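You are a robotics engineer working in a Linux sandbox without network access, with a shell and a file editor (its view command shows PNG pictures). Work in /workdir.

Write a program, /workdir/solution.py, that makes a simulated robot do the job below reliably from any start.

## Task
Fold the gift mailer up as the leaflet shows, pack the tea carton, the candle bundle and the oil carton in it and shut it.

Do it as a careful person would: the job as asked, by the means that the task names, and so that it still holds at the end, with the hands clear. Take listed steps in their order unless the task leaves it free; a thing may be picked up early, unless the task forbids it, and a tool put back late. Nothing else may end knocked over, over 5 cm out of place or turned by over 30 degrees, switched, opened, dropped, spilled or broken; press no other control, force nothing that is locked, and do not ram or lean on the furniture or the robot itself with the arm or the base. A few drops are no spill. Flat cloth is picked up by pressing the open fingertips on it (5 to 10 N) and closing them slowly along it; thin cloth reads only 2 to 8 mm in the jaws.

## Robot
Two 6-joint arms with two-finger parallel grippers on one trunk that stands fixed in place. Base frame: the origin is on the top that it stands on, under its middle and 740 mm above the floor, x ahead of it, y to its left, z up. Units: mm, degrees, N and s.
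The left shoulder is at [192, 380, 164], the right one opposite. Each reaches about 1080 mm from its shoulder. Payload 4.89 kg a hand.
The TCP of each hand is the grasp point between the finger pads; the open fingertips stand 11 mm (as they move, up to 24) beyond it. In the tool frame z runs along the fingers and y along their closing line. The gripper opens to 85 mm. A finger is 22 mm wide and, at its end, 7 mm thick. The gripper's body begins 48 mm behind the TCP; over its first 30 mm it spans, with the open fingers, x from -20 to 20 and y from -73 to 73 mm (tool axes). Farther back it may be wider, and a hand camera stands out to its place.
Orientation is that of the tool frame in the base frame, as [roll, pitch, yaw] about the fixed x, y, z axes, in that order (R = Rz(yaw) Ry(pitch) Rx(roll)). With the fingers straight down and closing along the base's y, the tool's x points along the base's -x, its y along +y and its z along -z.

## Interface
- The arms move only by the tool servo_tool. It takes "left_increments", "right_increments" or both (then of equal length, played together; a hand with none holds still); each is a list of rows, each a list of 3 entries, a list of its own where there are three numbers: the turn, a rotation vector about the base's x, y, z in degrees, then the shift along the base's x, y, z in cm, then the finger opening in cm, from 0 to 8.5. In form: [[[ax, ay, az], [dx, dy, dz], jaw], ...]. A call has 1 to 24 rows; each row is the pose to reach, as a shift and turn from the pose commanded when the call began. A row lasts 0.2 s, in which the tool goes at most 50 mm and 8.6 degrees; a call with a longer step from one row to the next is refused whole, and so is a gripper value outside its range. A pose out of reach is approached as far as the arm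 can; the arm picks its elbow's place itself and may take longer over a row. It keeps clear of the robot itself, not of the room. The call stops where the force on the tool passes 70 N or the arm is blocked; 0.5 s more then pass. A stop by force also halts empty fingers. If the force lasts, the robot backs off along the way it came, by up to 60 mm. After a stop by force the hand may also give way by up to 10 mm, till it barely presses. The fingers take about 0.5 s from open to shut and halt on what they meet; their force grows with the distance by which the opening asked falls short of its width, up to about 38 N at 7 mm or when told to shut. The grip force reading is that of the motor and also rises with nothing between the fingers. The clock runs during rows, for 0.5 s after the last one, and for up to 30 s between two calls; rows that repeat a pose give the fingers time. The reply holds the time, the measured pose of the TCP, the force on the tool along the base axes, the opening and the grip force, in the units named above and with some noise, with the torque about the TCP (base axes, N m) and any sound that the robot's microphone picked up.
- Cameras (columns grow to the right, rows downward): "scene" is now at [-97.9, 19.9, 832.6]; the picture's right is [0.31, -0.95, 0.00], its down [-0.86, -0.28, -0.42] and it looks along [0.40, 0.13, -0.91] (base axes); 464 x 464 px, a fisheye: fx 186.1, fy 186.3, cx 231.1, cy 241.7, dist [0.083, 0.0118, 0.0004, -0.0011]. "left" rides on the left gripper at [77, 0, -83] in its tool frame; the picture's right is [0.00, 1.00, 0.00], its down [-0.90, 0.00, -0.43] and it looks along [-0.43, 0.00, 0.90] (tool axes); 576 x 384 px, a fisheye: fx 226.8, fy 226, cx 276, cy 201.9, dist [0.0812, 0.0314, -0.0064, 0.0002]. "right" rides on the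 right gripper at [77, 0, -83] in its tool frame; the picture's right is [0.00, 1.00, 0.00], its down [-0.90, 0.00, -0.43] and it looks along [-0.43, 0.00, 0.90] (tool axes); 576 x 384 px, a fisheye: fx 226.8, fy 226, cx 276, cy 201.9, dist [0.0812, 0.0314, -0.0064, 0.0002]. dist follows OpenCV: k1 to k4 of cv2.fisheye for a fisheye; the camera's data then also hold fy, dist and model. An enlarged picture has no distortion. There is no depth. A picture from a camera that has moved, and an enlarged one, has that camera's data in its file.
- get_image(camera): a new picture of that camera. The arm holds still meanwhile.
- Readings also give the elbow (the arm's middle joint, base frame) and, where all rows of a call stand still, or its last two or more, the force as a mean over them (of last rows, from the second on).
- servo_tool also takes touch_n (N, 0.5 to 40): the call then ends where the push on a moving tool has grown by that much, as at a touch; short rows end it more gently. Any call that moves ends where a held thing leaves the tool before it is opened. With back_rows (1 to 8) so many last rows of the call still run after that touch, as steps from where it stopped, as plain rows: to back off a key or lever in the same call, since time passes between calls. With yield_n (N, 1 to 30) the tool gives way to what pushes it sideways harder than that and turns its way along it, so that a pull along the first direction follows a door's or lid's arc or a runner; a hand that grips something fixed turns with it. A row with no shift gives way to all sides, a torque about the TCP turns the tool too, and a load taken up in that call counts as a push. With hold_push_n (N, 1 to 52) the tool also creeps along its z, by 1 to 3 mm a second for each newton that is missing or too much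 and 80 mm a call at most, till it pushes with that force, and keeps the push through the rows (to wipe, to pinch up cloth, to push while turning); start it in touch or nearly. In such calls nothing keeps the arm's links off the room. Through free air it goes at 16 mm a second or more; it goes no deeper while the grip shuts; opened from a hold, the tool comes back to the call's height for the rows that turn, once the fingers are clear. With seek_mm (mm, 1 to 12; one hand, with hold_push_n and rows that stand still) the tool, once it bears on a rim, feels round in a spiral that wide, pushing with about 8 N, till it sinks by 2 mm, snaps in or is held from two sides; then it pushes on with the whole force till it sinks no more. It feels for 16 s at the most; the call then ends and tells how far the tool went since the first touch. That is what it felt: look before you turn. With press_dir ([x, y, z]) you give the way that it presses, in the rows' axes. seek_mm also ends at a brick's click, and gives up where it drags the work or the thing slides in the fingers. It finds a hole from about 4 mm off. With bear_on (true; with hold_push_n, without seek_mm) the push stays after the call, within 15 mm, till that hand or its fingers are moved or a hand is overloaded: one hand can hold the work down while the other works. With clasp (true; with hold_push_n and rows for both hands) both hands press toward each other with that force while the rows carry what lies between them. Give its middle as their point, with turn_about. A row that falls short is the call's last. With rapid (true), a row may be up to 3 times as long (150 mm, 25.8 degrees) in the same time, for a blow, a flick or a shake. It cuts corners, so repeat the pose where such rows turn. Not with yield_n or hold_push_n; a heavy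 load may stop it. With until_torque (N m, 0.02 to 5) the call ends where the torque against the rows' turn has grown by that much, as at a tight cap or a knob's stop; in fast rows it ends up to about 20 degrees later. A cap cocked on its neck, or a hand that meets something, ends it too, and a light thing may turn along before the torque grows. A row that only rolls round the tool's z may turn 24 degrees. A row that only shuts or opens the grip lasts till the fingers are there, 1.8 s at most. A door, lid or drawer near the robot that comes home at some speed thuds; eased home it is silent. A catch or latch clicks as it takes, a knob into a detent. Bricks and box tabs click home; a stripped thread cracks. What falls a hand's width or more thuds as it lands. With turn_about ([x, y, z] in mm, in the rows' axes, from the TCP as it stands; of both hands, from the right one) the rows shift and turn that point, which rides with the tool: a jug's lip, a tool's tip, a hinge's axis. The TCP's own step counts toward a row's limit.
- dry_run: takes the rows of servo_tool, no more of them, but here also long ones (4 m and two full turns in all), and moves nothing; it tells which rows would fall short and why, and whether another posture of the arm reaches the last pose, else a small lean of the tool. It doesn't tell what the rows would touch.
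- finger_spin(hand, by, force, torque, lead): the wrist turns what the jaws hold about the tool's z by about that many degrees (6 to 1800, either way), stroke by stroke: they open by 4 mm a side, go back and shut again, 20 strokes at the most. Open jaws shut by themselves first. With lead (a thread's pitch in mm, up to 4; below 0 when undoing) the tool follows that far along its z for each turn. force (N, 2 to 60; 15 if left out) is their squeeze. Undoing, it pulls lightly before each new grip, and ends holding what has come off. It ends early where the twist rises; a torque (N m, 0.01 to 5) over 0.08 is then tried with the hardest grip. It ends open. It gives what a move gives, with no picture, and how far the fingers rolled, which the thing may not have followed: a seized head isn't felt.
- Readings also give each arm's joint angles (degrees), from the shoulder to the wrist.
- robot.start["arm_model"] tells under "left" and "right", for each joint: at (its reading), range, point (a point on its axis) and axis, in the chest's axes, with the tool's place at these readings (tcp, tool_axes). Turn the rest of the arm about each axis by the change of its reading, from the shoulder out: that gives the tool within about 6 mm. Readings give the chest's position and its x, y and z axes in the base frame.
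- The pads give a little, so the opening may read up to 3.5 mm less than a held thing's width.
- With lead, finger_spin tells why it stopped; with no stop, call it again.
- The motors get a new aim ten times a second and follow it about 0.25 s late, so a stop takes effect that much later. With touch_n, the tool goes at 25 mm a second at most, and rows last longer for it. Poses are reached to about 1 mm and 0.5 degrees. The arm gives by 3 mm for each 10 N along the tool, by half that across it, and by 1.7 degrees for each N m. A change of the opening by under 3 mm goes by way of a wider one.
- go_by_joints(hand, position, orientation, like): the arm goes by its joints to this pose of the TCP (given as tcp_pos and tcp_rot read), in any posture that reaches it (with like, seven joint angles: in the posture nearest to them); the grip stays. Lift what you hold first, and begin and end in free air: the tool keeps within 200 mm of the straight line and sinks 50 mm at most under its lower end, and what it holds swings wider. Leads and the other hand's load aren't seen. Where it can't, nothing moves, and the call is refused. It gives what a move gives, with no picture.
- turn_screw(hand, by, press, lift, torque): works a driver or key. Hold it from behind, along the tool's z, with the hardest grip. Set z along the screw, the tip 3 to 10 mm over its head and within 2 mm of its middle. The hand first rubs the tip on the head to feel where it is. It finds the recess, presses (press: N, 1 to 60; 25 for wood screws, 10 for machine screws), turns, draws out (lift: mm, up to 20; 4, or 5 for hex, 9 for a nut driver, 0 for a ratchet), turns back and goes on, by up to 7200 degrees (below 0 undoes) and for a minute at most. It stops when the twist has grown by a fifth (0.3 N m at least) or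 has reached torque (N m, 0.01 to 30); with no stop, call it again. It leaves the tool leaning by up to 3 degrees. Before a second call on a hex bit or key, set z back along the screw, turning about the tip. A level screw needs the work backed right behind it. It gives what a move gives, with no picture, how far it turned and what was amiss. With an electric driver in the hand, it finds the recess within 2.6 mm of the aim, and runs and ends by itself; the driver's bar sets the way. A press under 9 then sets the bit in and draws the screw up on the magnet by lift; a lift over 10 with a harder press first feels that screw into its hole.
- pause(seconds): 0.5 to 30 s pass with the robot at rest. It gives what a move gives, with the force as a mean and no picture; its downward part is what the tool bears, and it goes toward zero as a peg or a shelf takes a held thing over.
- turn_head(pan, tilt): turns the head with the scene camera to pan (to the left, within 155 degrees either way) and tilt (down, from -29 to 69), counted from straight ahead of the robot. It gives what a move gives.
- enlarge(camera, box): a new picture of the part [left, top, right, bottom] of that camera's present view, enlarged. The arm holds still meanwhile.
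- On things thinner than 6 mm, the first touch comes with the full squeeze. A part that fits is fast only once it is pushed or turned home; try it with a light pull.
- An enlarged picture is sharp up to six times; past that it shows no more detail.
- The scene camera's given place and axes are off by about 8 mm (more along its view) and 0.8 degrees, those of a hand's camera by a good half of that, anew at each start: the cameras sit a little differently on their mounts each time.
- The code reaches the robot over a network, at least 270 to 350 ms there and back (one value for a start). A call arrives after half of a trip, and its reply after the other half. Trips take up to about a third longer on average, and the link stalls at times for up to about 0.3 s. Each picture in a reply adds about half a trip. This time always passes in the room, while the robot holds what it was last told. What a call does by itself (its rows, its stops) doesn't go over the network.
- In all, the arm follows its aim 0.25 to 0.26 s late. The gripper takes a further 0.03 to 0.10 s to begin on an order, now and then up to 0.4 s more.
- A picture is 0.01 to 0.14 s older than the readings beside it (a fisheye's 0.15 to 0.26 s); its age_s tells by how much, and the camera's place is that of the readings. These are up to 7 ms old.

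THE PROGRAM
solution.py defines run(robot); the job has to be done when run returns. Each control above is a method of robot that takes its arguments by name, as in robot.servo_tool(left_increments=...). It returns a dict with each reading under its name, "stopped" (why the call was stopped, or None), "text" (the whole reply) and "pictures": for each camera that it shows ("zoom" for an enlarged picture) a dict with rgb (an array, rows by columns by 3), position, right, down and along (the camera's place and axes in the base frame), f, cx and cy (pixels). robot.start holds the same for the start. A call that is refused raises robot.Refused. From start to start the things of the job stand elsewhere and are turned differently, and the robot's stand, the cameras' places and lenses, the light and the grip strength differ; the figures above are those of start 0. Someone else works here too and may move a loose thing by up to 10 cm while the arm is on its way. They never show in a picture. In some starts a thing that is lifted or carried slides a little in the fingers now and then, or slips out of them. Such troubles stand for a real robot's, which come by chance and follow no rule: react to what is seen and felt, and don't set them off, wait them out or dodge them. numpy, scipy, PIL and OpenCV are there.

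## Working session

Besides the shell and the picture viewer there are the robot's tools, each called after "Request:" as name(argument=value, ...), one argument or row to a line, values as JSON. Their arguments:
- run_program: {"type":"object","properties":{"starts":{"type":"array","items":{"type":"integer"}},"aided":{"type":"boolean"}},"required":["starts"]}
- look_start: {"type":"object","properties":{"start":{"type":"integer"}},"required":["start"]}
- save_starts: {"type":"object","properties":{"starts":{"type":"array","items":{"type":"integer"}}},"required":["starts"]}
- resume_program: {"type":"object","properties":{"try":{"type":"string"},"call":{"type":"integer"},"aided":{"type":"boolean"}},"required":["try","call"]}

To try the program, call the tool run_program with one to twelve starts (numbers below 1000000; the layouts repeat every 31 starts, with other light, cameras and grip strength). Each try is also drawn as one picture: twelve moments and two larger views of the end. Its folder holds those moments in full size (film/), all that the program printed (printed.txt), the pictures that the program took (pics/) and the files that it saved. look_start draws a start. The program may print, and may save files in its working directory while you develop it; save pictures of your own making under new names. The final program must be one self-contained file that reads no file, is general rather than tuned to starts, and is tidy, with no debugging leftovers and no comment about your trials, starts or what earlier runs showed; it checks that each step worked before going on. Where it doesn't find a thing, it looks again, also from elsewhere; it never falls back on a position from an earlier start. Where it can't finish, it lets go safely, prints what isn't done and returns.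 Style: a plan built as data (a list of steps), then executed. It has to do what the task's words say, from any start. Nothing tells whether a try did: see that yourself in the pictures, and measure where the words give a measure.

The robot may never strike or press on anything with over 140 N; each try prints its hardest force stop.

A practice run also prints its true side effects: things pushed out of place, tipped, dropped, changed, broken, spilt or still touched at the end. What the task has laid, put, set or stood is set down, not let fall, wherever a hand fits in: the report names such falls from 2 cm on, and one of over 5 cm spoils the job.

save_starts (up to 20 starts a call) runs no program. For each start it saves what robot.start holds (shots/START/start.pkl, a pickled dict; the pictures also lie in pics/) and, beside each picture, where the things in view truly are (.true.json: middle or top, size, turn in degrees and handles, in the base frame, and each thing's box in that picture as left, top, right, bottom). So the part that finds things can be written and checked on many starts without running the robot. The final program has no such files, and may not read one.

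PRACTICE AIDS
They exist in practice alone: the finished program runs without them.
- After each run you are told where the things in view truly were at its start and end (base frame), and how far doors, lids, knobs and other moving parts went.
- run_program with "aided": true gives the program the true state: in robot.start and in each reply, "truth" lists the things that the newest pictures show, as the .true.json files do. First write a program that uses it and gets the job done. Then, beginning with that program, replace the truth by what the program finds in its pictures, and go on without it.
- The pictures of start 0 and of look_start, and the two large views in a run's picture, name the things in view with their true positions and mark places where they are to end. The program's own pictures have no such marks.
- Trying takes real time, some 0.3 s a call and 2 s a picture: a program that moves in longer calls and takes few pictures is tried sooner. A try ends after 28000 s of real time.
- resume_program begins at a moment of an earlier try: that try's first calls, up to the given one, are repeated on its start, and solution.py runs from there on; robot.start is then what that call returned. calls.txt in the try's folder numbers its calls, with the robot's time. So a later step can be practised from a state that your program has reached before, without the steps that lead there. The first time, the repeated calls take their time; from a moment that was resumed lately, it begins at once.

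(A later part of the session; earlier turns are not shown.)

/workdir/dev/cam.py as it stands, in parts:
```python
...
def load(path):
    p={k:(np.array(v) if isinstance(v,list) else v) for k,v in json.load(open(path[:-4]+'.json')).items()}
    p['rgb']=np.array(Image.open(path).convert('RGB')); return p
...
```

```bash
cd /workdir; ls; ls dev runs; cat dev/lib0.py; cat dev/e1.py; cat mk.sh p.sh
```

```text
__pycache__
dev
lay.py
mk.sh
p.sh
pics
runs
shots
solution.py
start0
dev:
cam.py
e1.py
geo.py
lib0.py
tops.py

runs:
002_start1
004_start0
005_start6
006_start6
007_start0
008_start0
009_start0
010_start0
011_start0
012_start0
013_start0
014_start0
015_start0
016_start0
import numpy as np, json, math
from scipy.spatial.transform import Rotation as Rot
HANDS=('left','right')
def vec(*a): return np.array(a,float)
def unit(v): v=np.asarray(v,float); return v/np.linalg.norm(v)
def rot(axis,deg): return Rot.from_rotvec(unit(axis)*np.radians(deg)).as_matrix()
X,Y,Z=np.eye(3)
def tool(along,closing):
    z=unit(along); y=unit(np.asarray(closing,float)-z*(z@closing)); return np.column_stack([np.cross(y,z),y,z])
def tiplen(g): return float(np.interp(g,[0,10,20,30,45,60,72,85],[23.9,24.1,24.0,23.4,21.7,19.0,15.7,11]))
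class Rig:
    def __init__(s,robot):
        s.robot=robot; s.r=robot.start; s.p={}; s.R={}; s.g={}; s.T={}; s.n=0
        for h in HANDS: s.sync(h); s.g[h]=min(85.,max(0.,s.r[h+'_finger_gap']))
        s.note(s.r)
    def note(s,r):
        s.n+=1
        for t in r.get('truth') or []: s.T[t['name'].replace('gift mailer ','')]=dict(t,n=s.n)
    def meas(s,h): return np.array(s.r[h+'_tcp_pos'],float),Rot.from_euler('xyz',s.r[h+'_tcp_rot'],degrees=True).as_matrix()
    def sync(s,h): s.p[h],s.R[h]=s.meas(h)
    def force(s,h): return np.array(s.r[h+'_wrist_force'])
    def play(s,paths,**opt):
        n=max(len(v) for v in paths.values())
        for a in range(0,n,24):
            args={}; last={}
            for h,path in paths.items():
                seg=[path[min(i,len(path)-1)] for i in range(a,min(n,a+24))]
                args[h+'_increments']=[[[round(float(x),3) for x in Rot.from_matrix(R@s.R[h].T).as_rotvec(degrees=True)],[round(float(x),3) for x in (p-s.p[h])/10],round(float(g)/10,3)] for p,R,g in seg]
                last[h]=seg[-1]
            s.r=s.robot.servo_tool(**args,**opt); s.note(s.r)
            for h in paths: s.p[h],s.R[h],s.g[h]=last[h]
            if s.r['stopped']:
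                print('STOP',s.r['stopped'][:90])
                for h in paths: s.sync(h)
                return s.r['stopped']
    def line(s,h,keys,step=40,turn=7):
        """keys: (point, R, gap); the point is the middle between the fingertips"""
        out=[]; R0,g0=s.R[h],s.g[h]; p0=s.p[h]+R0[:,2]*tiplen(g0)
        for k in keys:
            p,R,g=k[:3]; st=k[3] if len(k)>3 else step
            p=np.asarray(p,float); rv=Rot.from_matrix(R@R0.T).as_rotvec()
            n=max(1,math.ceil(np.linalg.norm(p-p0)/st-1e-6),math.ceil(np.degrees(np.linalg.norm(rv))/turn-1e-6),math.ceil(abs(g-g0)/30))
            for i in range(1,n+1):
                f=i/n; Ri=Rot.from_rotvec(rv*f).as_matrix()@R0; gi=g0+(g-g0)*f
                out.append((p0+(p-p0)*f-Ri[:,2]*tiplen(gi),Ri,gi))
            p0,R0,g0=p,R,g
        return out
    def go(s,h,*keys,step=40,turn=7,**opt): return s.play({h:s.line(h,keys,step,turn)},**opt)
    def both(s,l,r,step=40,turn=7,**opt): return s.play({'left':s.line('left',l,step,turn),'right':s.line('right',r,step,turn)},**opt)
    def tip(s,h):
        p,R=s.meas(h); return p+R[:,2]*tiplen(min(85,max(0,s.r[h+'_finger_gap'])))
    def pic(s,c):
        r=s.robot.get_image(camera=c); s.note(r); return r['pictures'][c]
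    def zoom(s,c,box):
        r=s.robot.enlarge(camera=c,box=box); s.note(r); return r['pictures']['zoom']
    def box(s):
        t=s.T['gift mailer']; f=s.T.get('inside')
        return Frame(t['centre'][:2],t['yaw'])
    def log(s,tag,h=None,B=None):
        o=f"[{s.n-1}] {tag} t={s.r['clock']}"
        for k in ([h] if h else HANDS):
            t=s.tip(k); f=s.force(k)
            if B: t=B.inv(t); f=f@B.R
            o+=f" {k[0]}:{np.round(t,1).tolist()} F{np.round(f,1).tolist()} g{s.r[k+'_finger_gap']}"
        print(o)
    def angles(s):
        ab=lambda n:''.join(w[0] for w in n.split()).upper()
        m=s.T['gift mailer']
        print('    ',m['centre'],m['yaw'],m['tilt'],' '.join(f"{ab(n)}={t['now']:.0f}" for n,t in sorted(s.T.items()) if 'now' in t and t['n']==s.n))
class Frame:
    def __init__(s,c,yaw): s.c=vec(c[0],c[1],0); s.yaw=yaw; s.R=rot(Z,yaw)
    def __call__(s,*p): return s.c+s.R@np.array(p if len(p)==3 else p[0],float)
    def inv(s,p): return (p-s.c)@s.R
    def tool(s,along,closing): return s.R@tool(along,vec(*closing))
def lean(d,a):
    """finger direction leaning a degrees from straight down toward d"""
    return unit(d)*math.sin(math.radians(a))-Z*math.cos(math.radians(a))
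def corner(B,p,n,along,closing,gap=0):
    """key whose tip edge, the one foremost against the normal n, lies at p"""
    R=tool(along,closing); off=np.zeros(3)
    for ax,w in ((R[:,1],7+gap/2),(R[:,0],11)):
        if abs(ax@n)>0.02: off+=np.sign(ax@n)*w*ax
    return (B(p+off),B.R@R,gap)
def here(g,h): return (g.p[h]+g.R[h][:,2]*tiplen(g.g[h]),g.R[h],g.g[h])
def press(g,h,F,bear=False,n=4):
    opt=dict(hold_push_n=F,press_dir=[0,0,-1])
    if bear: opt['bear_on']=True
    g.go(h,*[here(g,h)]*n,**opt)
    d=g.meas(h)[0]-g.p[h]; g.p[h]=g.p[h]+Z*(d[2]-F*0.3)
def run(robot):
    g=Rig(robot); h='right'
    robot.turn_head(pan=5,tilt=62)
    G=Frame((300,-50),112)
    for it in range(3):
        B=g.box(); U=-50 if it==0 else 0
        if np.linalg.norm(B.c-G.c)<5 and abs(B.yaw-G.yaw)<2: break
        R=B.tool(-Z,Y)
        g.go(h,(B(U,0,60),R,85),(B(U,0,7),R,85))
        press(g,h,30); g.log('press',h,B); print(g.r[h+'_torque'])
        z=here(g,h)[0][2]
        g.go(h,(G(U,0,z),G.tool(-Z,Y),85),step=15,turn=3,hold_push_n=30); g.log('drag',h,G); print(g.r[h+'_torque'])
        g.go(h,(G(U,0,z+40),G.tool(-Z,Y),85)); g.angles(); g.log('up',h,G); g.sync(h)
    g.go(h,(G(-60,100,200),G.tool(-Z,Y),0))
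#!/bin/bash
cat "$@" > /workdir/solution.py; python3 -m py_compile /workdir/solution.py
#!/bin/bash
# print the newest run's output, without parts at rest
d=${1:-$(ls -d /workdir/runs/* | sort -t/ -k4 -n | tail -1)}
sed -E 's/ [A-Z]+=-?0\b//g' $d/printed.txt | awk '/^     \[/{printf " |%s\n",substr($0,5); n=0; next}{if(n)printf "\n"; printf "%s",$0; n=1}END{print ""}'
```

View /workdir/start0/pics/000_scene.png

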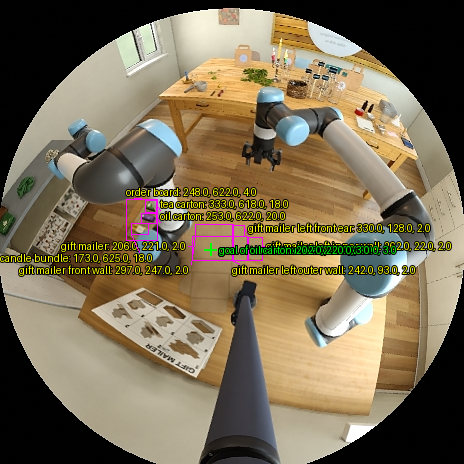

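```bash
cd /workdir; python3 -c "
import json
d=json.load(open('shots/0/pics/000_scene.true.json')) if __import__('os').path.exists('shots/0/pics/000_scene.true.json') else None
import glob
print(glob.glob('shots/0/pics/*'))
for t in (d if isinstance(d,list) else d.get('things',d)): print(t)
"; ls pics runs/004_start0/pics runs/005_start6/pics runs/006_start6/pics runs/002_start1/pics; cat dev/cam.py; cat dev/geo.py; cat lay.py
```

```text
['shots/0/pics/000_scene.png', 'shots/0/pics/000_left.json', 'shots/0/pics/000_left.png', 'shots/0/pics/000_scene.json', 'shots/0/pics/000_scene.true.json', 'shots/0/pics/000_right.true.json', 'shots/0/pics/000_right.png', 'shots/0/pics/000_left.true.json', 'shots/0/pics/000_right.json']
{'name': 'gift mailer', 'centre': [206.0, 221.0, 2.0], 'size': [196.0, 123.0, 3.0], 'yaw': 106.0, 'tilt': 0, 'foot_top_z': [0.0, 3.0], 'box': [192, 236, 233, 260]}
{'name': 'tea carton', 'centre': [333.0, 618.0, 18.0], 'size': [104.0, 52.0, 19.0], 'yaw': -91.0, 'tilt': 0, 'foot_top_z': [8.0, 27.0], 'box': [145, 200, 156, 212]}
{'name': 'gift mailer inside', 'top': [202.0, 220.0, 3.0], 'size': [152.0, 96.0], 'yaw': 106.0}
{'name': 'candle bundle', 'centre': [173.0, 625.0, 18.0], 'size': [110.0, 40.0, 21.0], 'yaw': -96.0, 'tilt': 0, 'foot_top_z': [8.0, 29.0], 'box': [131, 223, 148, 234]}
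{'name': 'oil carton', 'centre': [253.0, 622.0, 20.0], 'size': [78.0, 27.0, 24.0], 'yaw': -91.0, 'tilt': 0, 'foot_top_z': [8.0, 32.0], 'box': [141, 213, 156, 223]}
{'name': 'order board', 'centre': [248.0, 622.0, 4.0], 'size': [160.0, 260.0, 8.0], 'yaw': -93.0, 'tilt': 0, 'foot_top_z': [0.0, 8.0], 'box': [126, 199, 157, 240]}
{'name': 'gift mailer left front ear', 'centre': [330.0, 128.0, 2.0], 'handles': [[332.0, 106.0, 2.0]], 'moves': 'turns', 'axis': [-0.96, -0.27, 0.0], 'pivot': [324.0, 156.0, 2.0], 'now': -0.0, 'shut_open': [90.0, 0.0], 'box': [232, 225, 244, 236]}
{'name': 'gift mailer left inner wall', 'centre': [262.0, 22.0, 2.0], 'handles': [[269.0, -3.0, 2.0]], 'moves': 'turns', 'axis': [-0.96, -0.27, 0.0], 'pivot': [253.0, 54.0, 2.0], 'now': 0.0, 'shut_open': [90.0, 0.0], 'box': [248, 237, 262, 260]}
{'name': 'gift mailer left wall top', 'centre': [252.0, 57.0, 2.0], 'moves': 'turns', 'axis': [-0.96, -0.27, 0.0], 'pivot': [251.0, 61.0, 2.0], 'now': 0.0, 'shut_open': [90.0, 0.0]}
{'name': 'gift mailer left outer wall', 'centre': [242.0, 93.0, 2.0], 'moves': 'turns', 'axis': [-0.96, -0.27, 0.0], 'pivot': [232.0, 126.0, 2.0], 'now': 0.0, 'shut_open': [90.0, 0.0], 'box': [232, 236, 247, 260]}
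{'name': 'gift mailer front wall', 'centre': [297.0, 247.0, 2.0], 'moves': 'turns', 'axis': [0.27, -0.96, 0.0], 'pivot': [265.0, 237.0, 2.0], 'now': 0.0, 'shut_open': [90.0, 0.0], 'box': [195, 224, 233, 236]}
pics:
a.png
b.png
m.png

runs/002_start1/pics:
000_left.json
000_left.png
000_right.json
000_right.png
000_scene.json
000_scene.png

runs/004_start0/pics:
000_left.json
000_left.png
000_right.json
000_right.png
000_scene.json
000_scene.png
002_scene.json
002_scene.png
003_zoom.json
003_zoom.png

runs/005_start6/pics:
000_left.json
000_left.png
000_right.json
000_right.png
000_scene.json
000_scene.png
001_zoom.json
001_zoom.png
002_zoom.json
002_zoom.png
004_zoom.json
004_zoom.png
005_zoom.json
005_zoom.png

runs/006_start6/pics:
000_left.json
000_left.png
000_right.json
000_right.png
000_scene.json
000_scene.png
002_zoom.json
002_zoom.png
003_zoom.json
003_zoom.png
004_zoom.json
004_zoom.png
005_zoom.json
005_zoom.png
009_left.json
009_left.png
010_zoom.json
010_zoom.png
011_zoom.json
011_zoom.png
012_zoom.json
012_zoom.png
013_zoom.json
013_zoom.png
015_zoom.json
015_zoom.png
017_left.json
017_left.png
018_zoom.json
018_zoom.png
019_zoom.json
019_zoom.png
020_zoom.json
020_zoom.png
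021_zoom.json
021_zoom.png
import numpy as np, cv2, json, pickle
from PIL import Image
def load(path):
    p={k:(np.array(v) if isinstance(v,list) else v) for k,v in json.load(open(path[:-4]+'.json')).items()}
    p['rgb']=np.array(Image.open(path).convert('RGB')); return p
def project(p,X):
    d=np.asarray(X,float)-p['position']
    x,y,z=d@p['right'],d@p['down'],d@p['along']
    if p.get('model')=='fisheye':
        r=np.hypot(x,y)+1e-9; t=np.arctan2(r,z); k=p['dist']
        s=t*(1+k[0]*t**2+k[1]*t**4+k[2]*t**6+k[3]*t**8)/r
    else: s=1/np.maximum(z,1e-3)
    return np.stack([p['cx']+p['f']*x*s,p['cy']+p.get('fy',p['f'])*y*s],-1)
def topview(p,x0,x1,y0,y1,res=1.0,z=0.0,frame=None):
    """picture: up = +x, left = +y"""
    xs=np.arange(x1,x0,-res); ys=np.arange(y1,y0,-res)
    X,Y=np.meshgrid(xs,ys,indexing='ij')
    P=np.stack([X,Y,np.full_like(X,z)],-1)
    uv=project(p,P).astype(np.float32)
    return cv2.remap(p['rgb'],uv[...,0],uv[...,1],cv2.INTER_CUBIC)
def boxview(p,c,yaw,u0,u1,v0,v1,res=0.5,z=3.0):
    us=np.arange(u0,u1,res); vs=np.arange(v1,v0,-res)
    U,V=np.meshgrid(us,vs); a=np.radians(yaw)
    P=np.stack([c[0]+U*np.cos(a)-V*np.sin(a),c[1]+U*np.sin(a)+V*np.cos(a),np.full_like(U,z)],-1)
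    uv=project(p,P).astype(np.float32)
    return cv2.remap(p['rgb'],uv[...,0],uv[...,1],cv2.INTER_CUBIC)
import sys; sys.path.insert(0,'dev')
from cam import *
d='runs/006_start6/pics/'
res=0.25
acc=None
for n in ('011','012','013','015'):
    p=load(d+n+'_zoom.png')
    im=boxview(p,(107.3,-189),-84.7,-60,260,-140,320,res=res)
    acc=im if acc is None else np.where(acc.sum(2,keepdims=True)>30,acc,im)
im=acc[:, ::1].copy()
for u in range(-50,260,10):
    x=int((u+60)/res); cv2.line(im,(x,0),(x,15 if u%50 else im.shape[0]),(0,0,255),1)
    if u%50==0: cv2.putText(im,str(u),(x+3,35),0,0.6,(0,0,255),2)
for v in range(-130,320,10):
    y=int((320-v)/res); cv2.line(im,(0,y),(15 if v%50 else im.shape[1],y),(0,0,255),1)
    if v%50==0: cv2.putText(im,str(v),(20,y-3),0,0.6,(0,0,255),2)
Image.fromarray(im).save('pics/a.png')
acc=None
for n in ('012','015'):
    p=load(d+n+'_zoom.png')
    im=boxview(p,(107.3,-189),-84.7,60,-260,-140,320,res=res) if 0 else boxview(p,(107.3,-189),-84.7,-260,60,-140,320,res=res)[:,::-1]
    acc=im if acc is None else np.where(acc.sum(2,keepdims=True)>30,acc,im)
im=acc.copy()
for u in range(-50,260,10):
    x=int((u+60)/res); cv2.line(im,(x,0),(x,15 if u%50 else im.shape[0]),(0,0,255),1)
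    if u%50==0: cv2.putText(im,str(u),(x+3,35),0,0.6,(0,0,255),2)
for v in range(-130,320,10):
    y=int((320-v)/res); cv2.line(im,(0,y),(15 if v%50 else im.shape[1],y),(0,0,255),1)
    if v%50==0: cv2.putText(im,str(v),(20,y-3),0,0.6,(0,0,255),2)
Image.fromarray(im).save('pics/b.png')
import json,pickle,glob,numpy as np
for s in list(range(32))+[37,62]:
    st=pickle.load(open(f'shots/{s}/start.pkl','rb'))
    th={}
    for c in('scene','left','right'):
        for t in json.load(open(f'shots/{s}/pics/000_{c}.true.json'))['things']: th[t['name']]=t
    o=f'{s:2d} '
    for n in ('gift mailer','oil carton'):
        if n in th: t=th[n]; o+=f"{n[:4]} {t['centre'][:2]} {t['yaw']} "
    print(o, 'L',st['left_tcp_pos'],'R',st['right_tcp_pos'],st['head pan, tilt'], [n for n in th if not n.startswith('gift mailer') and n not in('tea carton','oil carton','candle bundle','order board')])
```

```bash
cd /workdir; cat runs/016_start0/calls.txt | cut -c1-200; cat runs/016_start0/printed.txt | cut -c1-250; python3 lay.py 2>/dev/null | head -50
```

```text
1 1.4 s turn_head
2 5.9 s servo_tool
3 7.6 s servo_tool
4 12.5 s servo_tool
5 13.7 s servo_tool
6 15.6 s servo_tool
7 17.3 s servo_tool
8 18.9 s servo_tool
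9 20.3 s servo_tool
10 21.8 s servo_tool
11 23.4 s servo_tool
12 24.8 s servo_tool
13 26.0 s servo_tool
14 28.2 s servo_tool
[2] press t=7.6 r:[-49.5, 1.3, 2.2] F[-4.5, 6.6, 29.1] g85.5
[-0.14, 0.15, -0.02]
[3] drag t=12.5 r:[-46.6, -0.1, -13.7] F[9.1, 0.7, 27.5] g88.0
[-0.16, 0.08, -0.02]
     [293.0, -12.0, 2.0] 110.0 0 BW=0 FW=0 LBE=0 LFE=0 LIW=-0 LLW=0 LOW=0 LWT=-0 L=-0 RBE=0 ROW=0
[4] up t=13.7 r:[-50.7, -0.5, 17.0] F[0.3, -0.1, -1.1] g86.3
[6] press t=17.3 r:[2.1, 1.0, 2.1] F[-2.7, 6.2, 28.6] g85.5
[-0.16, 0.2, -0.04]
[7] drag t=18.9 r:[5.3, -0.7, -0.8] F[9.0, 0.1, 25.4] g87.8
[-0.05, 0.21, -0.09]
STOP stopped in row 1 (right hand): the held thing left the tool; the commanded pose is now the
     [298.0, -35.0, 2.0] 110.0 0 BW=0 FW=0 LBE=0 LFE=0 LOW=0 LWT=-0 L=-0 RBE=0 RFE=0 ROW=0 RWT=-0
[8] up t=20.3 r:[1.9, 2.3, 23.9] F[0.2, -0.1, -0.4] g85.2
[10] press t=23.4 r:[1.9, -0.4, 2.1] F[-3.8, 6.9, 27.5] g85.8
[-0.13, 0.3, 0.0]
[11] drag t=24.8 r:[5.2, -2.3, 0.9] F[7.6, 1.9, 23.1] g87.5
[0.04, 0.05, -0.21]
STOP stopped in row 1 (right hand): the held thing left the tool; the commanded pose is now the
     [300.0, -43.0, 2.0] 110.0 0 BW=0 FW=0 LBE=0 LFE=0 LOW=0 LWT=-0 L=-0 RBE=0 RFE=0 ROW=0 RWT=-0
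[12] up t=26.0 r:[1.9, -0.3, 20.3] F[-1.1, 0.4, -0.1] g85.5
 0 gift [206.0, 221.0] 106.0 oil  [253.0, 622.0] -91.0  L [310.0, 782.2, 269.8] R [466.8, 87.8, 330.9] [17.8, 64.9] []
 1 gift [315.0, 292.0] 89.0 oil  [91.0, 677.0] -86.0  L [276.9, 758.0, 258.3] R [388.3, 18.4, 329.6] [45.9, 52.6] []
 2 gift [248.0, 364.0] 109.0 oil  [233.0, 740.0] 77.0  L [350.6, 894.6, 321.5] R [386.0, 42.7, 313.6] [33.7, 48.3] []
 3 gift [272.0, 383.0] 94.0 oil  [188.0, 733.0] 100.0  L [350.2, 897.5, 315.1] R [474.6, 4.3, 332.3] [84.9, 55.7] []
 4 gift [305.0, 256.0] 99.0 oil  [242.0, 677.0] -87.0  L [559.9, 577.6, 234.0] R [653.4, -282.1, 234.1] [39.7, 50.3] []
 5 gift [247.0, 394.0] 96.0 oil  [240.0, 724.0] 86.0  L [207.6, 920.0, 298.0] R [473.9, 29.3, 244.9] [49.6, 64.9] []
 6 gift [107.0, -189.0] -85.0 oil  [309.0, -548.0] -166.0  L [469.3, -70.9, 269.9] R [361.5, -510.1, 256.6] [-28.2, 68.8] ['mailer leaflet']
 7 gift [329.0, 342.0] 80.0 oil  [257.0, 763.0] -86.0  L [362.7, 481.1, 315.8] R [469.3, 69.3, 261.6] [45.4, 34.2] []
 8 gift [266.0, 335.0] 73.0 oil  [114.0, 735.0] 73.0  L [146.1, 789.8, 314.0] R [473.6, 32.8, 314.2] [83.5, 68.8] []
 9 gift [332.0, 233.0] 114.0 oil  [314.0, 652.0] 79.0  L [207.8, 916.7, 322.0] R [474.7, 10.7, 272.4] [72.9, 59.2] []
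10 gift [245.0, 303.0] 57.0 oil  [279.0, 687.0] -99.0  L [350.4, 896.7, 251.4] R [474.4, 21.7, 246.2] [67.4, 40.9] []
11 gift [256.0, 377.0] 68.0 oil  [148.0, 759.0] -87.0  L [163.4, 803.6, 254.7] R [473.4, 32.7, 263.5] [59.5, 44.8] []
12 gift [326.0, 399.0] 77.0 oil  [243.0, 729.0] -90.0  L [351.1, 887.1, 287.5] R [474.2, 19.4, 310.5] [36.2, 55.7] []
13 gift [272.0, 354.0] 108.0 oil  [208.0, 701.0] 84.0  L [350.2, 896.9, 312.5] R [468.9, 72.7, 234.3] [83.9, 64.5] []
14 gift [270.0, 313.0] 80.0 oil  [155.0, 688.0] -97.0  L [301.1, 774.3, 267.2] R [560.9, 0.0, 244.7] [50.2, 39.2] []
15 gift [310.0, 286.0] 100.0 oil  [64.0, 647.0] 86.0  L [314.8, 787.3, 236.0] R [383.9, 60.4, 318.6] [84.0, 56.2] []
16 gift [251.0, 420.0] 160.0 oil  [109.0, 686.0] -99.0  L [307.7, 780.3, 274.5] R [468.4, 76.4, 261.0] [66.2, 50.4] []
17 gift [300.0, 289.0] 76.0 oil  [138.0, 666.0] -152.0  L [289.8, 765.8, 245.2] R [474.3, 19.2, 307.3] [62.5, 54.2] []
18 gift [258.0, 344.0] 67.0 oil  [136.0, 695.0] 58.0  L [304.9, 776.9, 304.6] R [384.8, 53.0, 303.5] [63.7, 47.6] []
19 gift [234.0, 363.0] 120.0 oil  [246.0, 742.0] 93.0  L [351.1, 887.7, 323.1] R [474.7, 4.7, 283.9] [76.0, 68.8] []
20 gift [348.0, 237.0] 106.0 oil  [209.0, 641.0] 79.0  L [298.3, 772.4, 263.4] R [466.0, 89.7, 272.5] [28.0, 53.1] []
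21 gift [288.0, 266.0] 63.0 oil  [151.0, 686.0] 69.0  L [155.0, 796.6, 330.7] R [474.4, 17.4, 252.0] [51.2, 56.9] []
22 gift [36.0, -175.0] -80.0 oil  [338.0, -442.0] -87.0  L [471.5, -55.5, 283.2] R [141.4, -787.3, 305.8] [-12.4, 66.1] ['mailer leaflet']
23 gift [294.0, 341.0] 76.0 oil  [274.0, 757.0] -85.0  L [351.0, 889.7, 342.6] R [387.7, 23.3, 337.1] [55.6, 52.6] []
24 gift [54.0, -183.0] -101.0 oil  [311.0, -556.0] 86.0  L [383.9, -60.7, 312.3] R [207.7, -915.3, 281.6] [-73.4, 64.8] ['mailer leaflet']
25 gift [260.0, 238.0] 118.0 oil  [180.0, 714.0] -85.0  L [504.8, 616.8, 277.9] R [466.2, 88.4, 270.8] [47.8, 63.8] []
26 gift [266.0, 351.0] 59.0 oil  [240.0, 725.0] 93.0  L [351.1, 890.2, 340.1] R [383.2, 64.6, 334.5] [19.8, 39.2] []
27 gift [200.0, 227.0] 113.0 oil  [203.0, 605.0] 87.0  L [206.7, 924.8, 246.5] R [473.2, 34.1, 310.3] [53.0, 52.1] []
28 gift [290.0, 260.0] 70.0 oil  [293.0, 662.0] 77.0  L [205.8, 930.2, 331.5] R [467.5, 81.6, 262.1] [23.0, 47.1] []
29 gift [198.0, 299.0] -175.0 oil  [280.0, 635.0] 75.0  L [310.6, 782.6, 298.3] R [385.8, 46.7, 315.9] [56.8, 53.4] []
30 gift [339.0, 263.0] 37.0 oil  [151.0, 711.0] -76.0  L [319.5, 792.5, 272.4] R [384.4, 56.2, 286.4] [43.6, 48.6] []
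31 gift [206.0, 221.0] 106.0 oil  [253.0, 622.0] -91.0  L [314.7, 787.2, 310.3] R [388.1, 22.0, 337.2] [52.5, 54.7] []
37 gift [107.0, -189.0] -85.0 oil  [309.0, -548.0] -166.0  L [470.2, -64.1, 252.8] R [207.6, -921.7, 319.6] [-85.0, 62.4] ['mailer leaflet']
62 gift [206.0, 221.0] 106.0 oil  [253.0, 622.0] -91.0  L [313.5, 785.7, 304.6] R [471.3, 57.0, 279.3] [42.7, 48.8] []
```

```bash
cd /workdir; python3 -c "
from PIL import Image
import glob
fs=['runs/006_start6/pics/%s_zoom.png'%n for n in ('002','003','004','005','018','019','020','021')]
ims=[Image.open(f).convert('RGB') for f in fs]
print([i.size for i in ims])
W=Image.new('RGB',(1600,800))
for i,im in enumerate(ims):
    im.thumbnail((400,400)); W.paste(im,((i%4)*400,(i//4)*400))
W.save('pics/m.png')
"
```

```text
[(464, 464), (464, 464), (464, 464), (464, 464), (576, 576), (576, 576), (576, 576), (576, 576)]
```

View /workdir/pics/m.png

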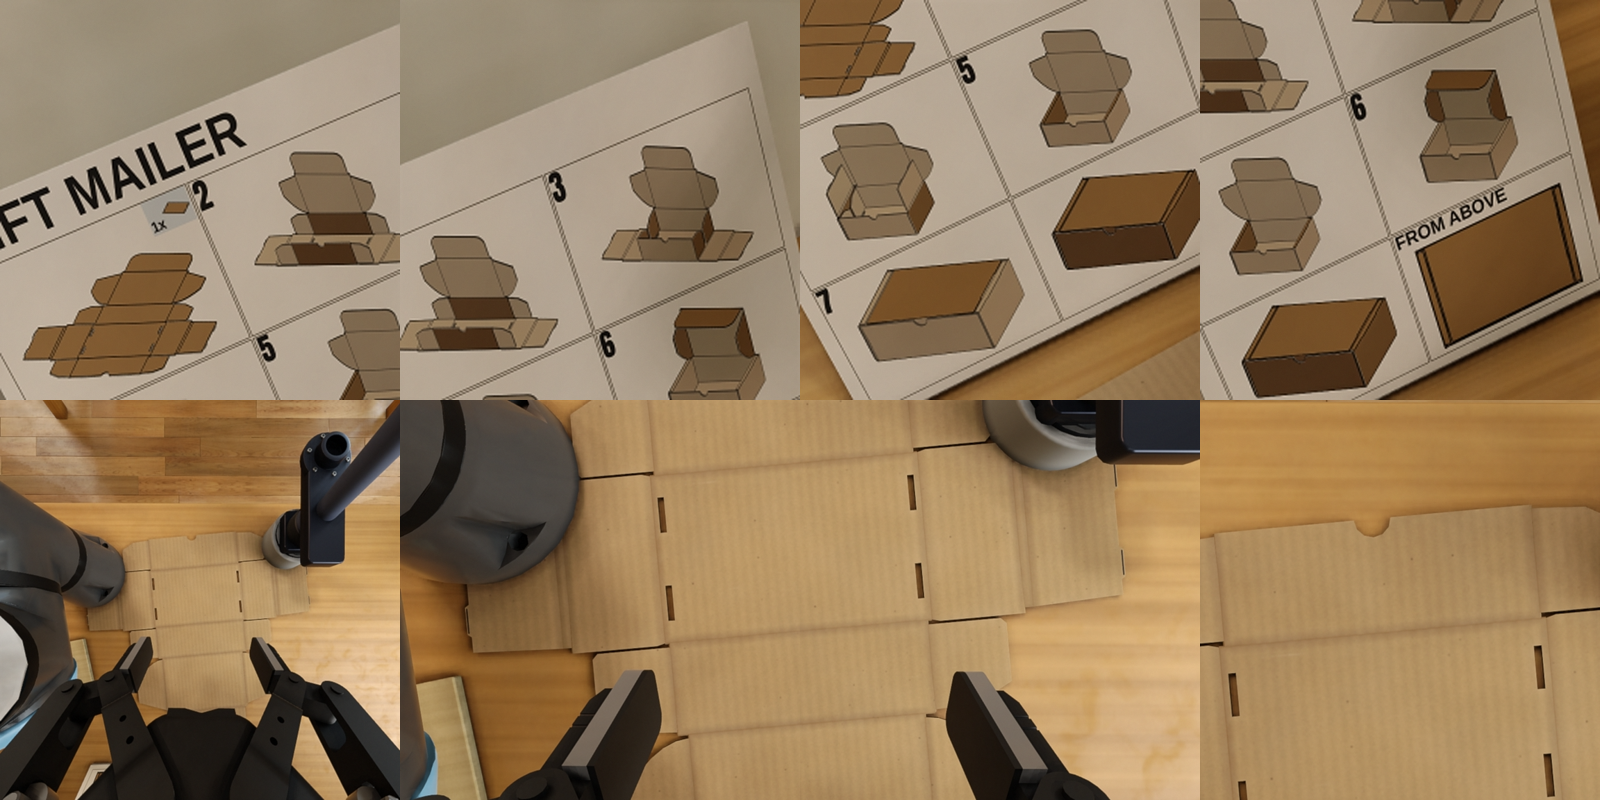

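View /workdir/pics/a.png

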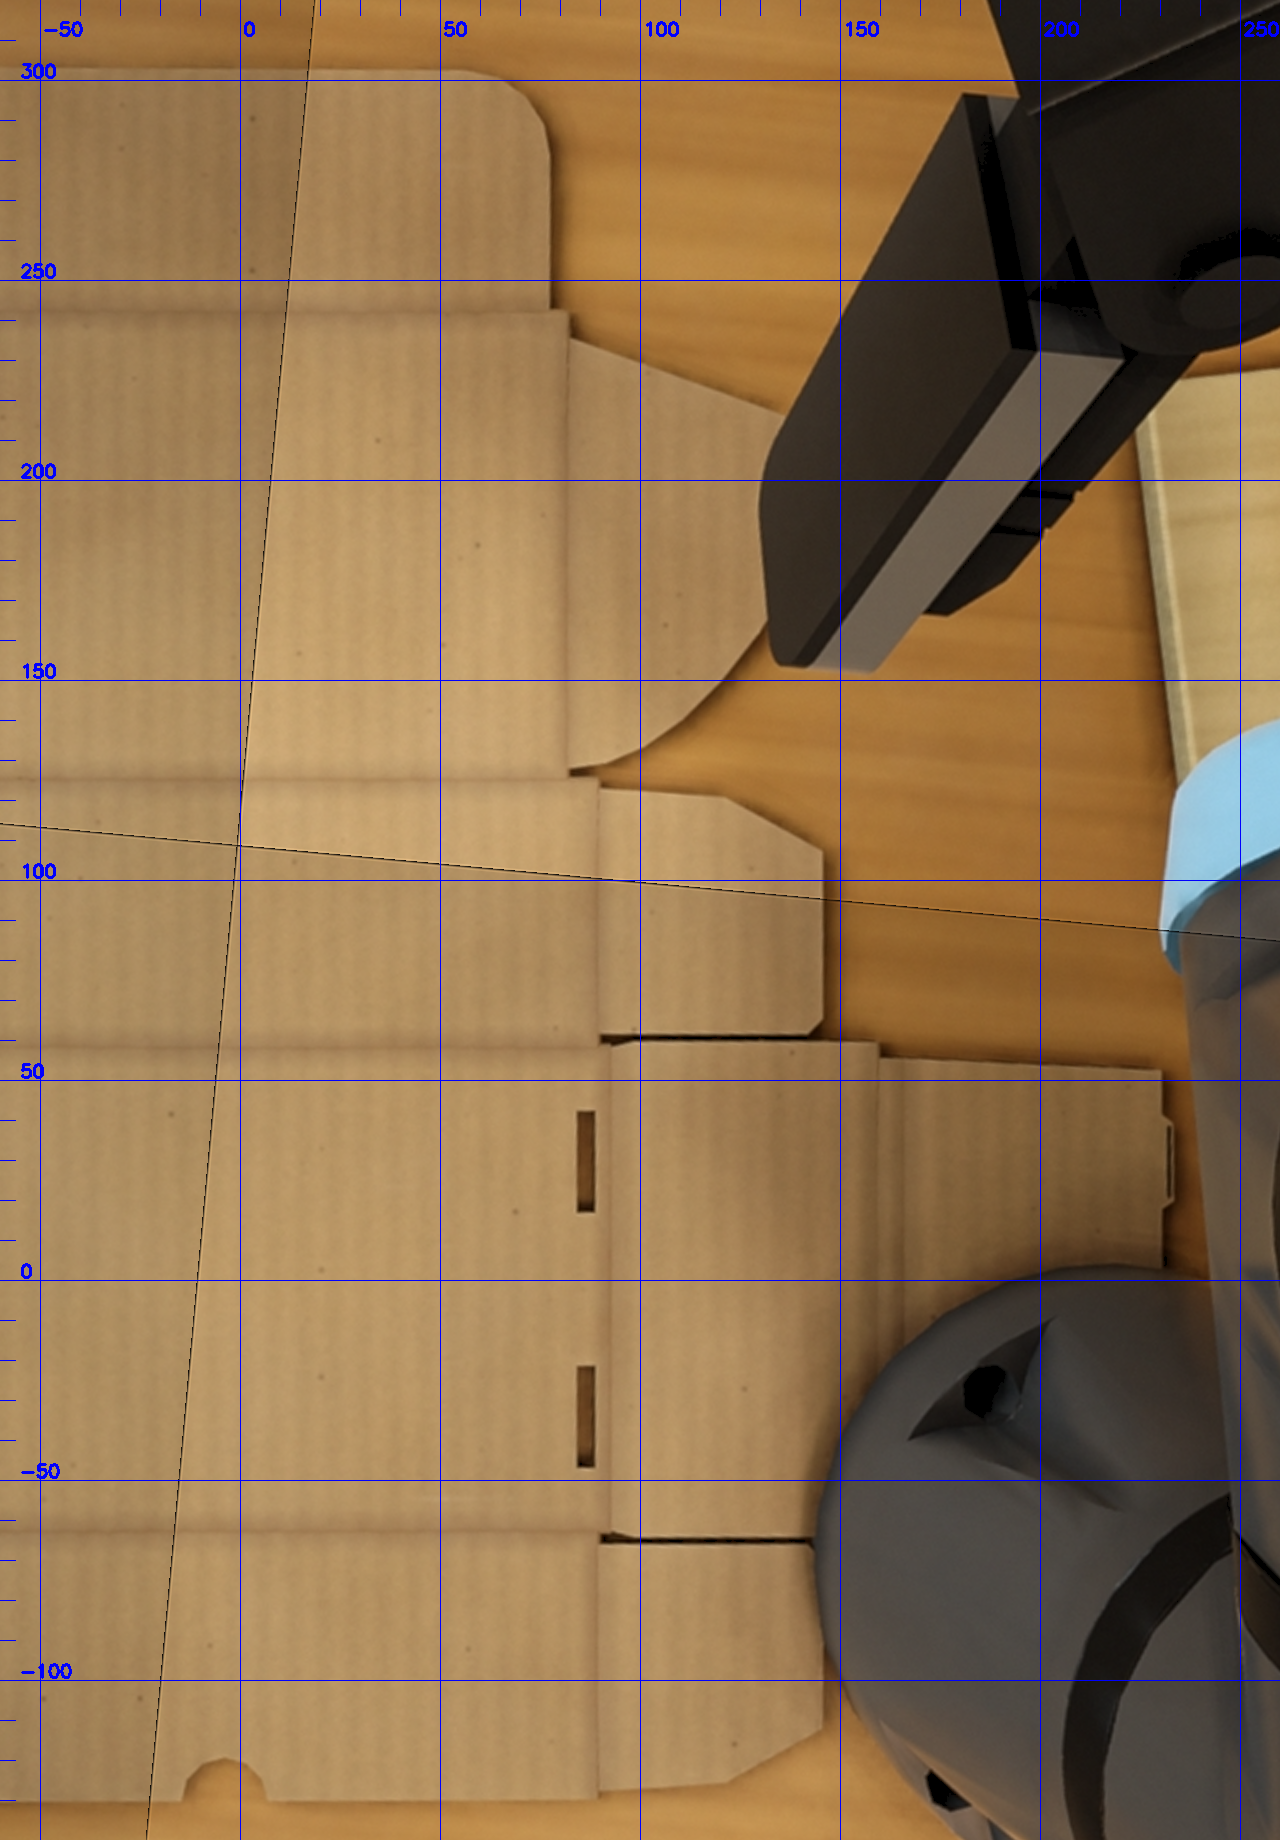

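```bash
cd /workdir; python3 -c "
import pickle
st=pickle.load(open('shots/0/start.pkl','rb'))
print(st.keys())
import json
print(json.dumps(st['arm_model'],default=lambda o:o.tolist()))
"; cat runs/016_start0/printed.txt | tail -3; ls runs/016_start0 runs/016_start0/film
```

```text
dict_keys(['stopped', 'text', 'clock', 'left_tcp_pos', 'left_tcp_rot', 'left_wrist_force', 'left_torque', 'left_finger_gap', 'left_gripper_force', 'left_joint angles', 'left_elbow', 'right_tcp_pos', 'right_tcp_rot', 'right_wrist_force', 'right_torque', 'right_finger_gap', 'right_gripper_force', 'right_joint angles', 'right_elbow', 'chest position', 'chest axes', 'head pan, tilt', 'pictures', 'arm_model'])
{"left": {"at": [-73.14, -8.96, 0.0, 109.53, 100.57, 90.0, -73.14], "range": [[-170.0, 170.0], [-95.0, 112.0], [0.0, 0.0], [2.0, 164.0], [-66.0, 273.0], [-170.0, 170.0], [-175.0, 175.0]], "point": [[60.0, 420.0, 0.0], [192.1, 380.0, 0.0], [192.1, 380.0, 0.0], [47.5, 354.6, 419.8], [159.3, 723.4, 347.9], [280.8, 686.6, 347.9], [309.8, 782.3, 247.9]], "axis": [[0.0, 0.0, -1.0], [-0.957, 0.29, 0.0], [0.0, 0.0, 0.0], [-0.957, 0.29, 0.0], [0.957, -0.29, 0.0], [0.29, 0.957, -0.0001], [0.0, 0.0001, 1.0]], "slides": [false, false, false, false, false, false, false], "tcp": [309.8, 782.3, 105.9], "tool_axes": [[-1.0, -0.0001, 0.0], [-0.0001, 1.0, -0.0001], [0.0, -0.0001, -1.0]]}, "right": {"at": [39.44, 19.91, 0.0, 68.73, 88.65, 90.0, 39.45], "range": [[-170.0, 170.0], [-95.0, 112.0], [0.0, 0.0], [2.0, 164.0], [-66.0, 273.0], [-170.0, 170.0], [-175.0, 175.0]], "point": [[60.0, -420.0, 0.0], [-27.7, -313.4, 0.0], [-27.7, -313.4, 0.0], [167.3, -322.6, 399.6], [470.0, -73.7, 408.9], [389.3, 24.4, 408.9], [466.5, 87.9, 308.9]], "axis": [[0.0, 0.0, 1.0], [-0.6353, 0.7723, 0.0], [0.0, 0.0, 0.0], [-0.6353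, 0.7723, 0.0], [0.6353, -0.7723, 0.0], [-0.7723, -0.6353, 0.0], [0.0, 0.0, -1.0]], "slides": [false, false, false, false, false, false, false], "tcp": [466.5, 87.9, 166.8], "tool_axes": [[-1.0, 0.0002, 0.0], [0.0002, 1.0, 0.0], [0.0, 0.0, -1.0]]}}
STOP stopped in row 1 (right hand): the held thing left the tool; the commanded pose is now the
     [300.0, -43.0, 2.0] 110.0 0 BW=0 FW=0 LBE=0 LFE=0 LOW=0 LWT=-0 L=-0 RBE=0 RFE=0 ROW=0 RWT=-0
[12] up t=26.0 r:[1.9, -0.3, 20.3] F[-1.1, 0.4, -0.1] g85.5
runs/016_start0:
calls.txt
film
film.png
pics
printed.txt
solution.py

runs/016_start0/film:
00_0s.png
01_0s.png
02_6s.png
03_6s.png
04_12s.png
05_12s.png
06_19s.png
07_19s.png
08_25s.png
09_25s.png
10_28s.png
11_28s.png
```

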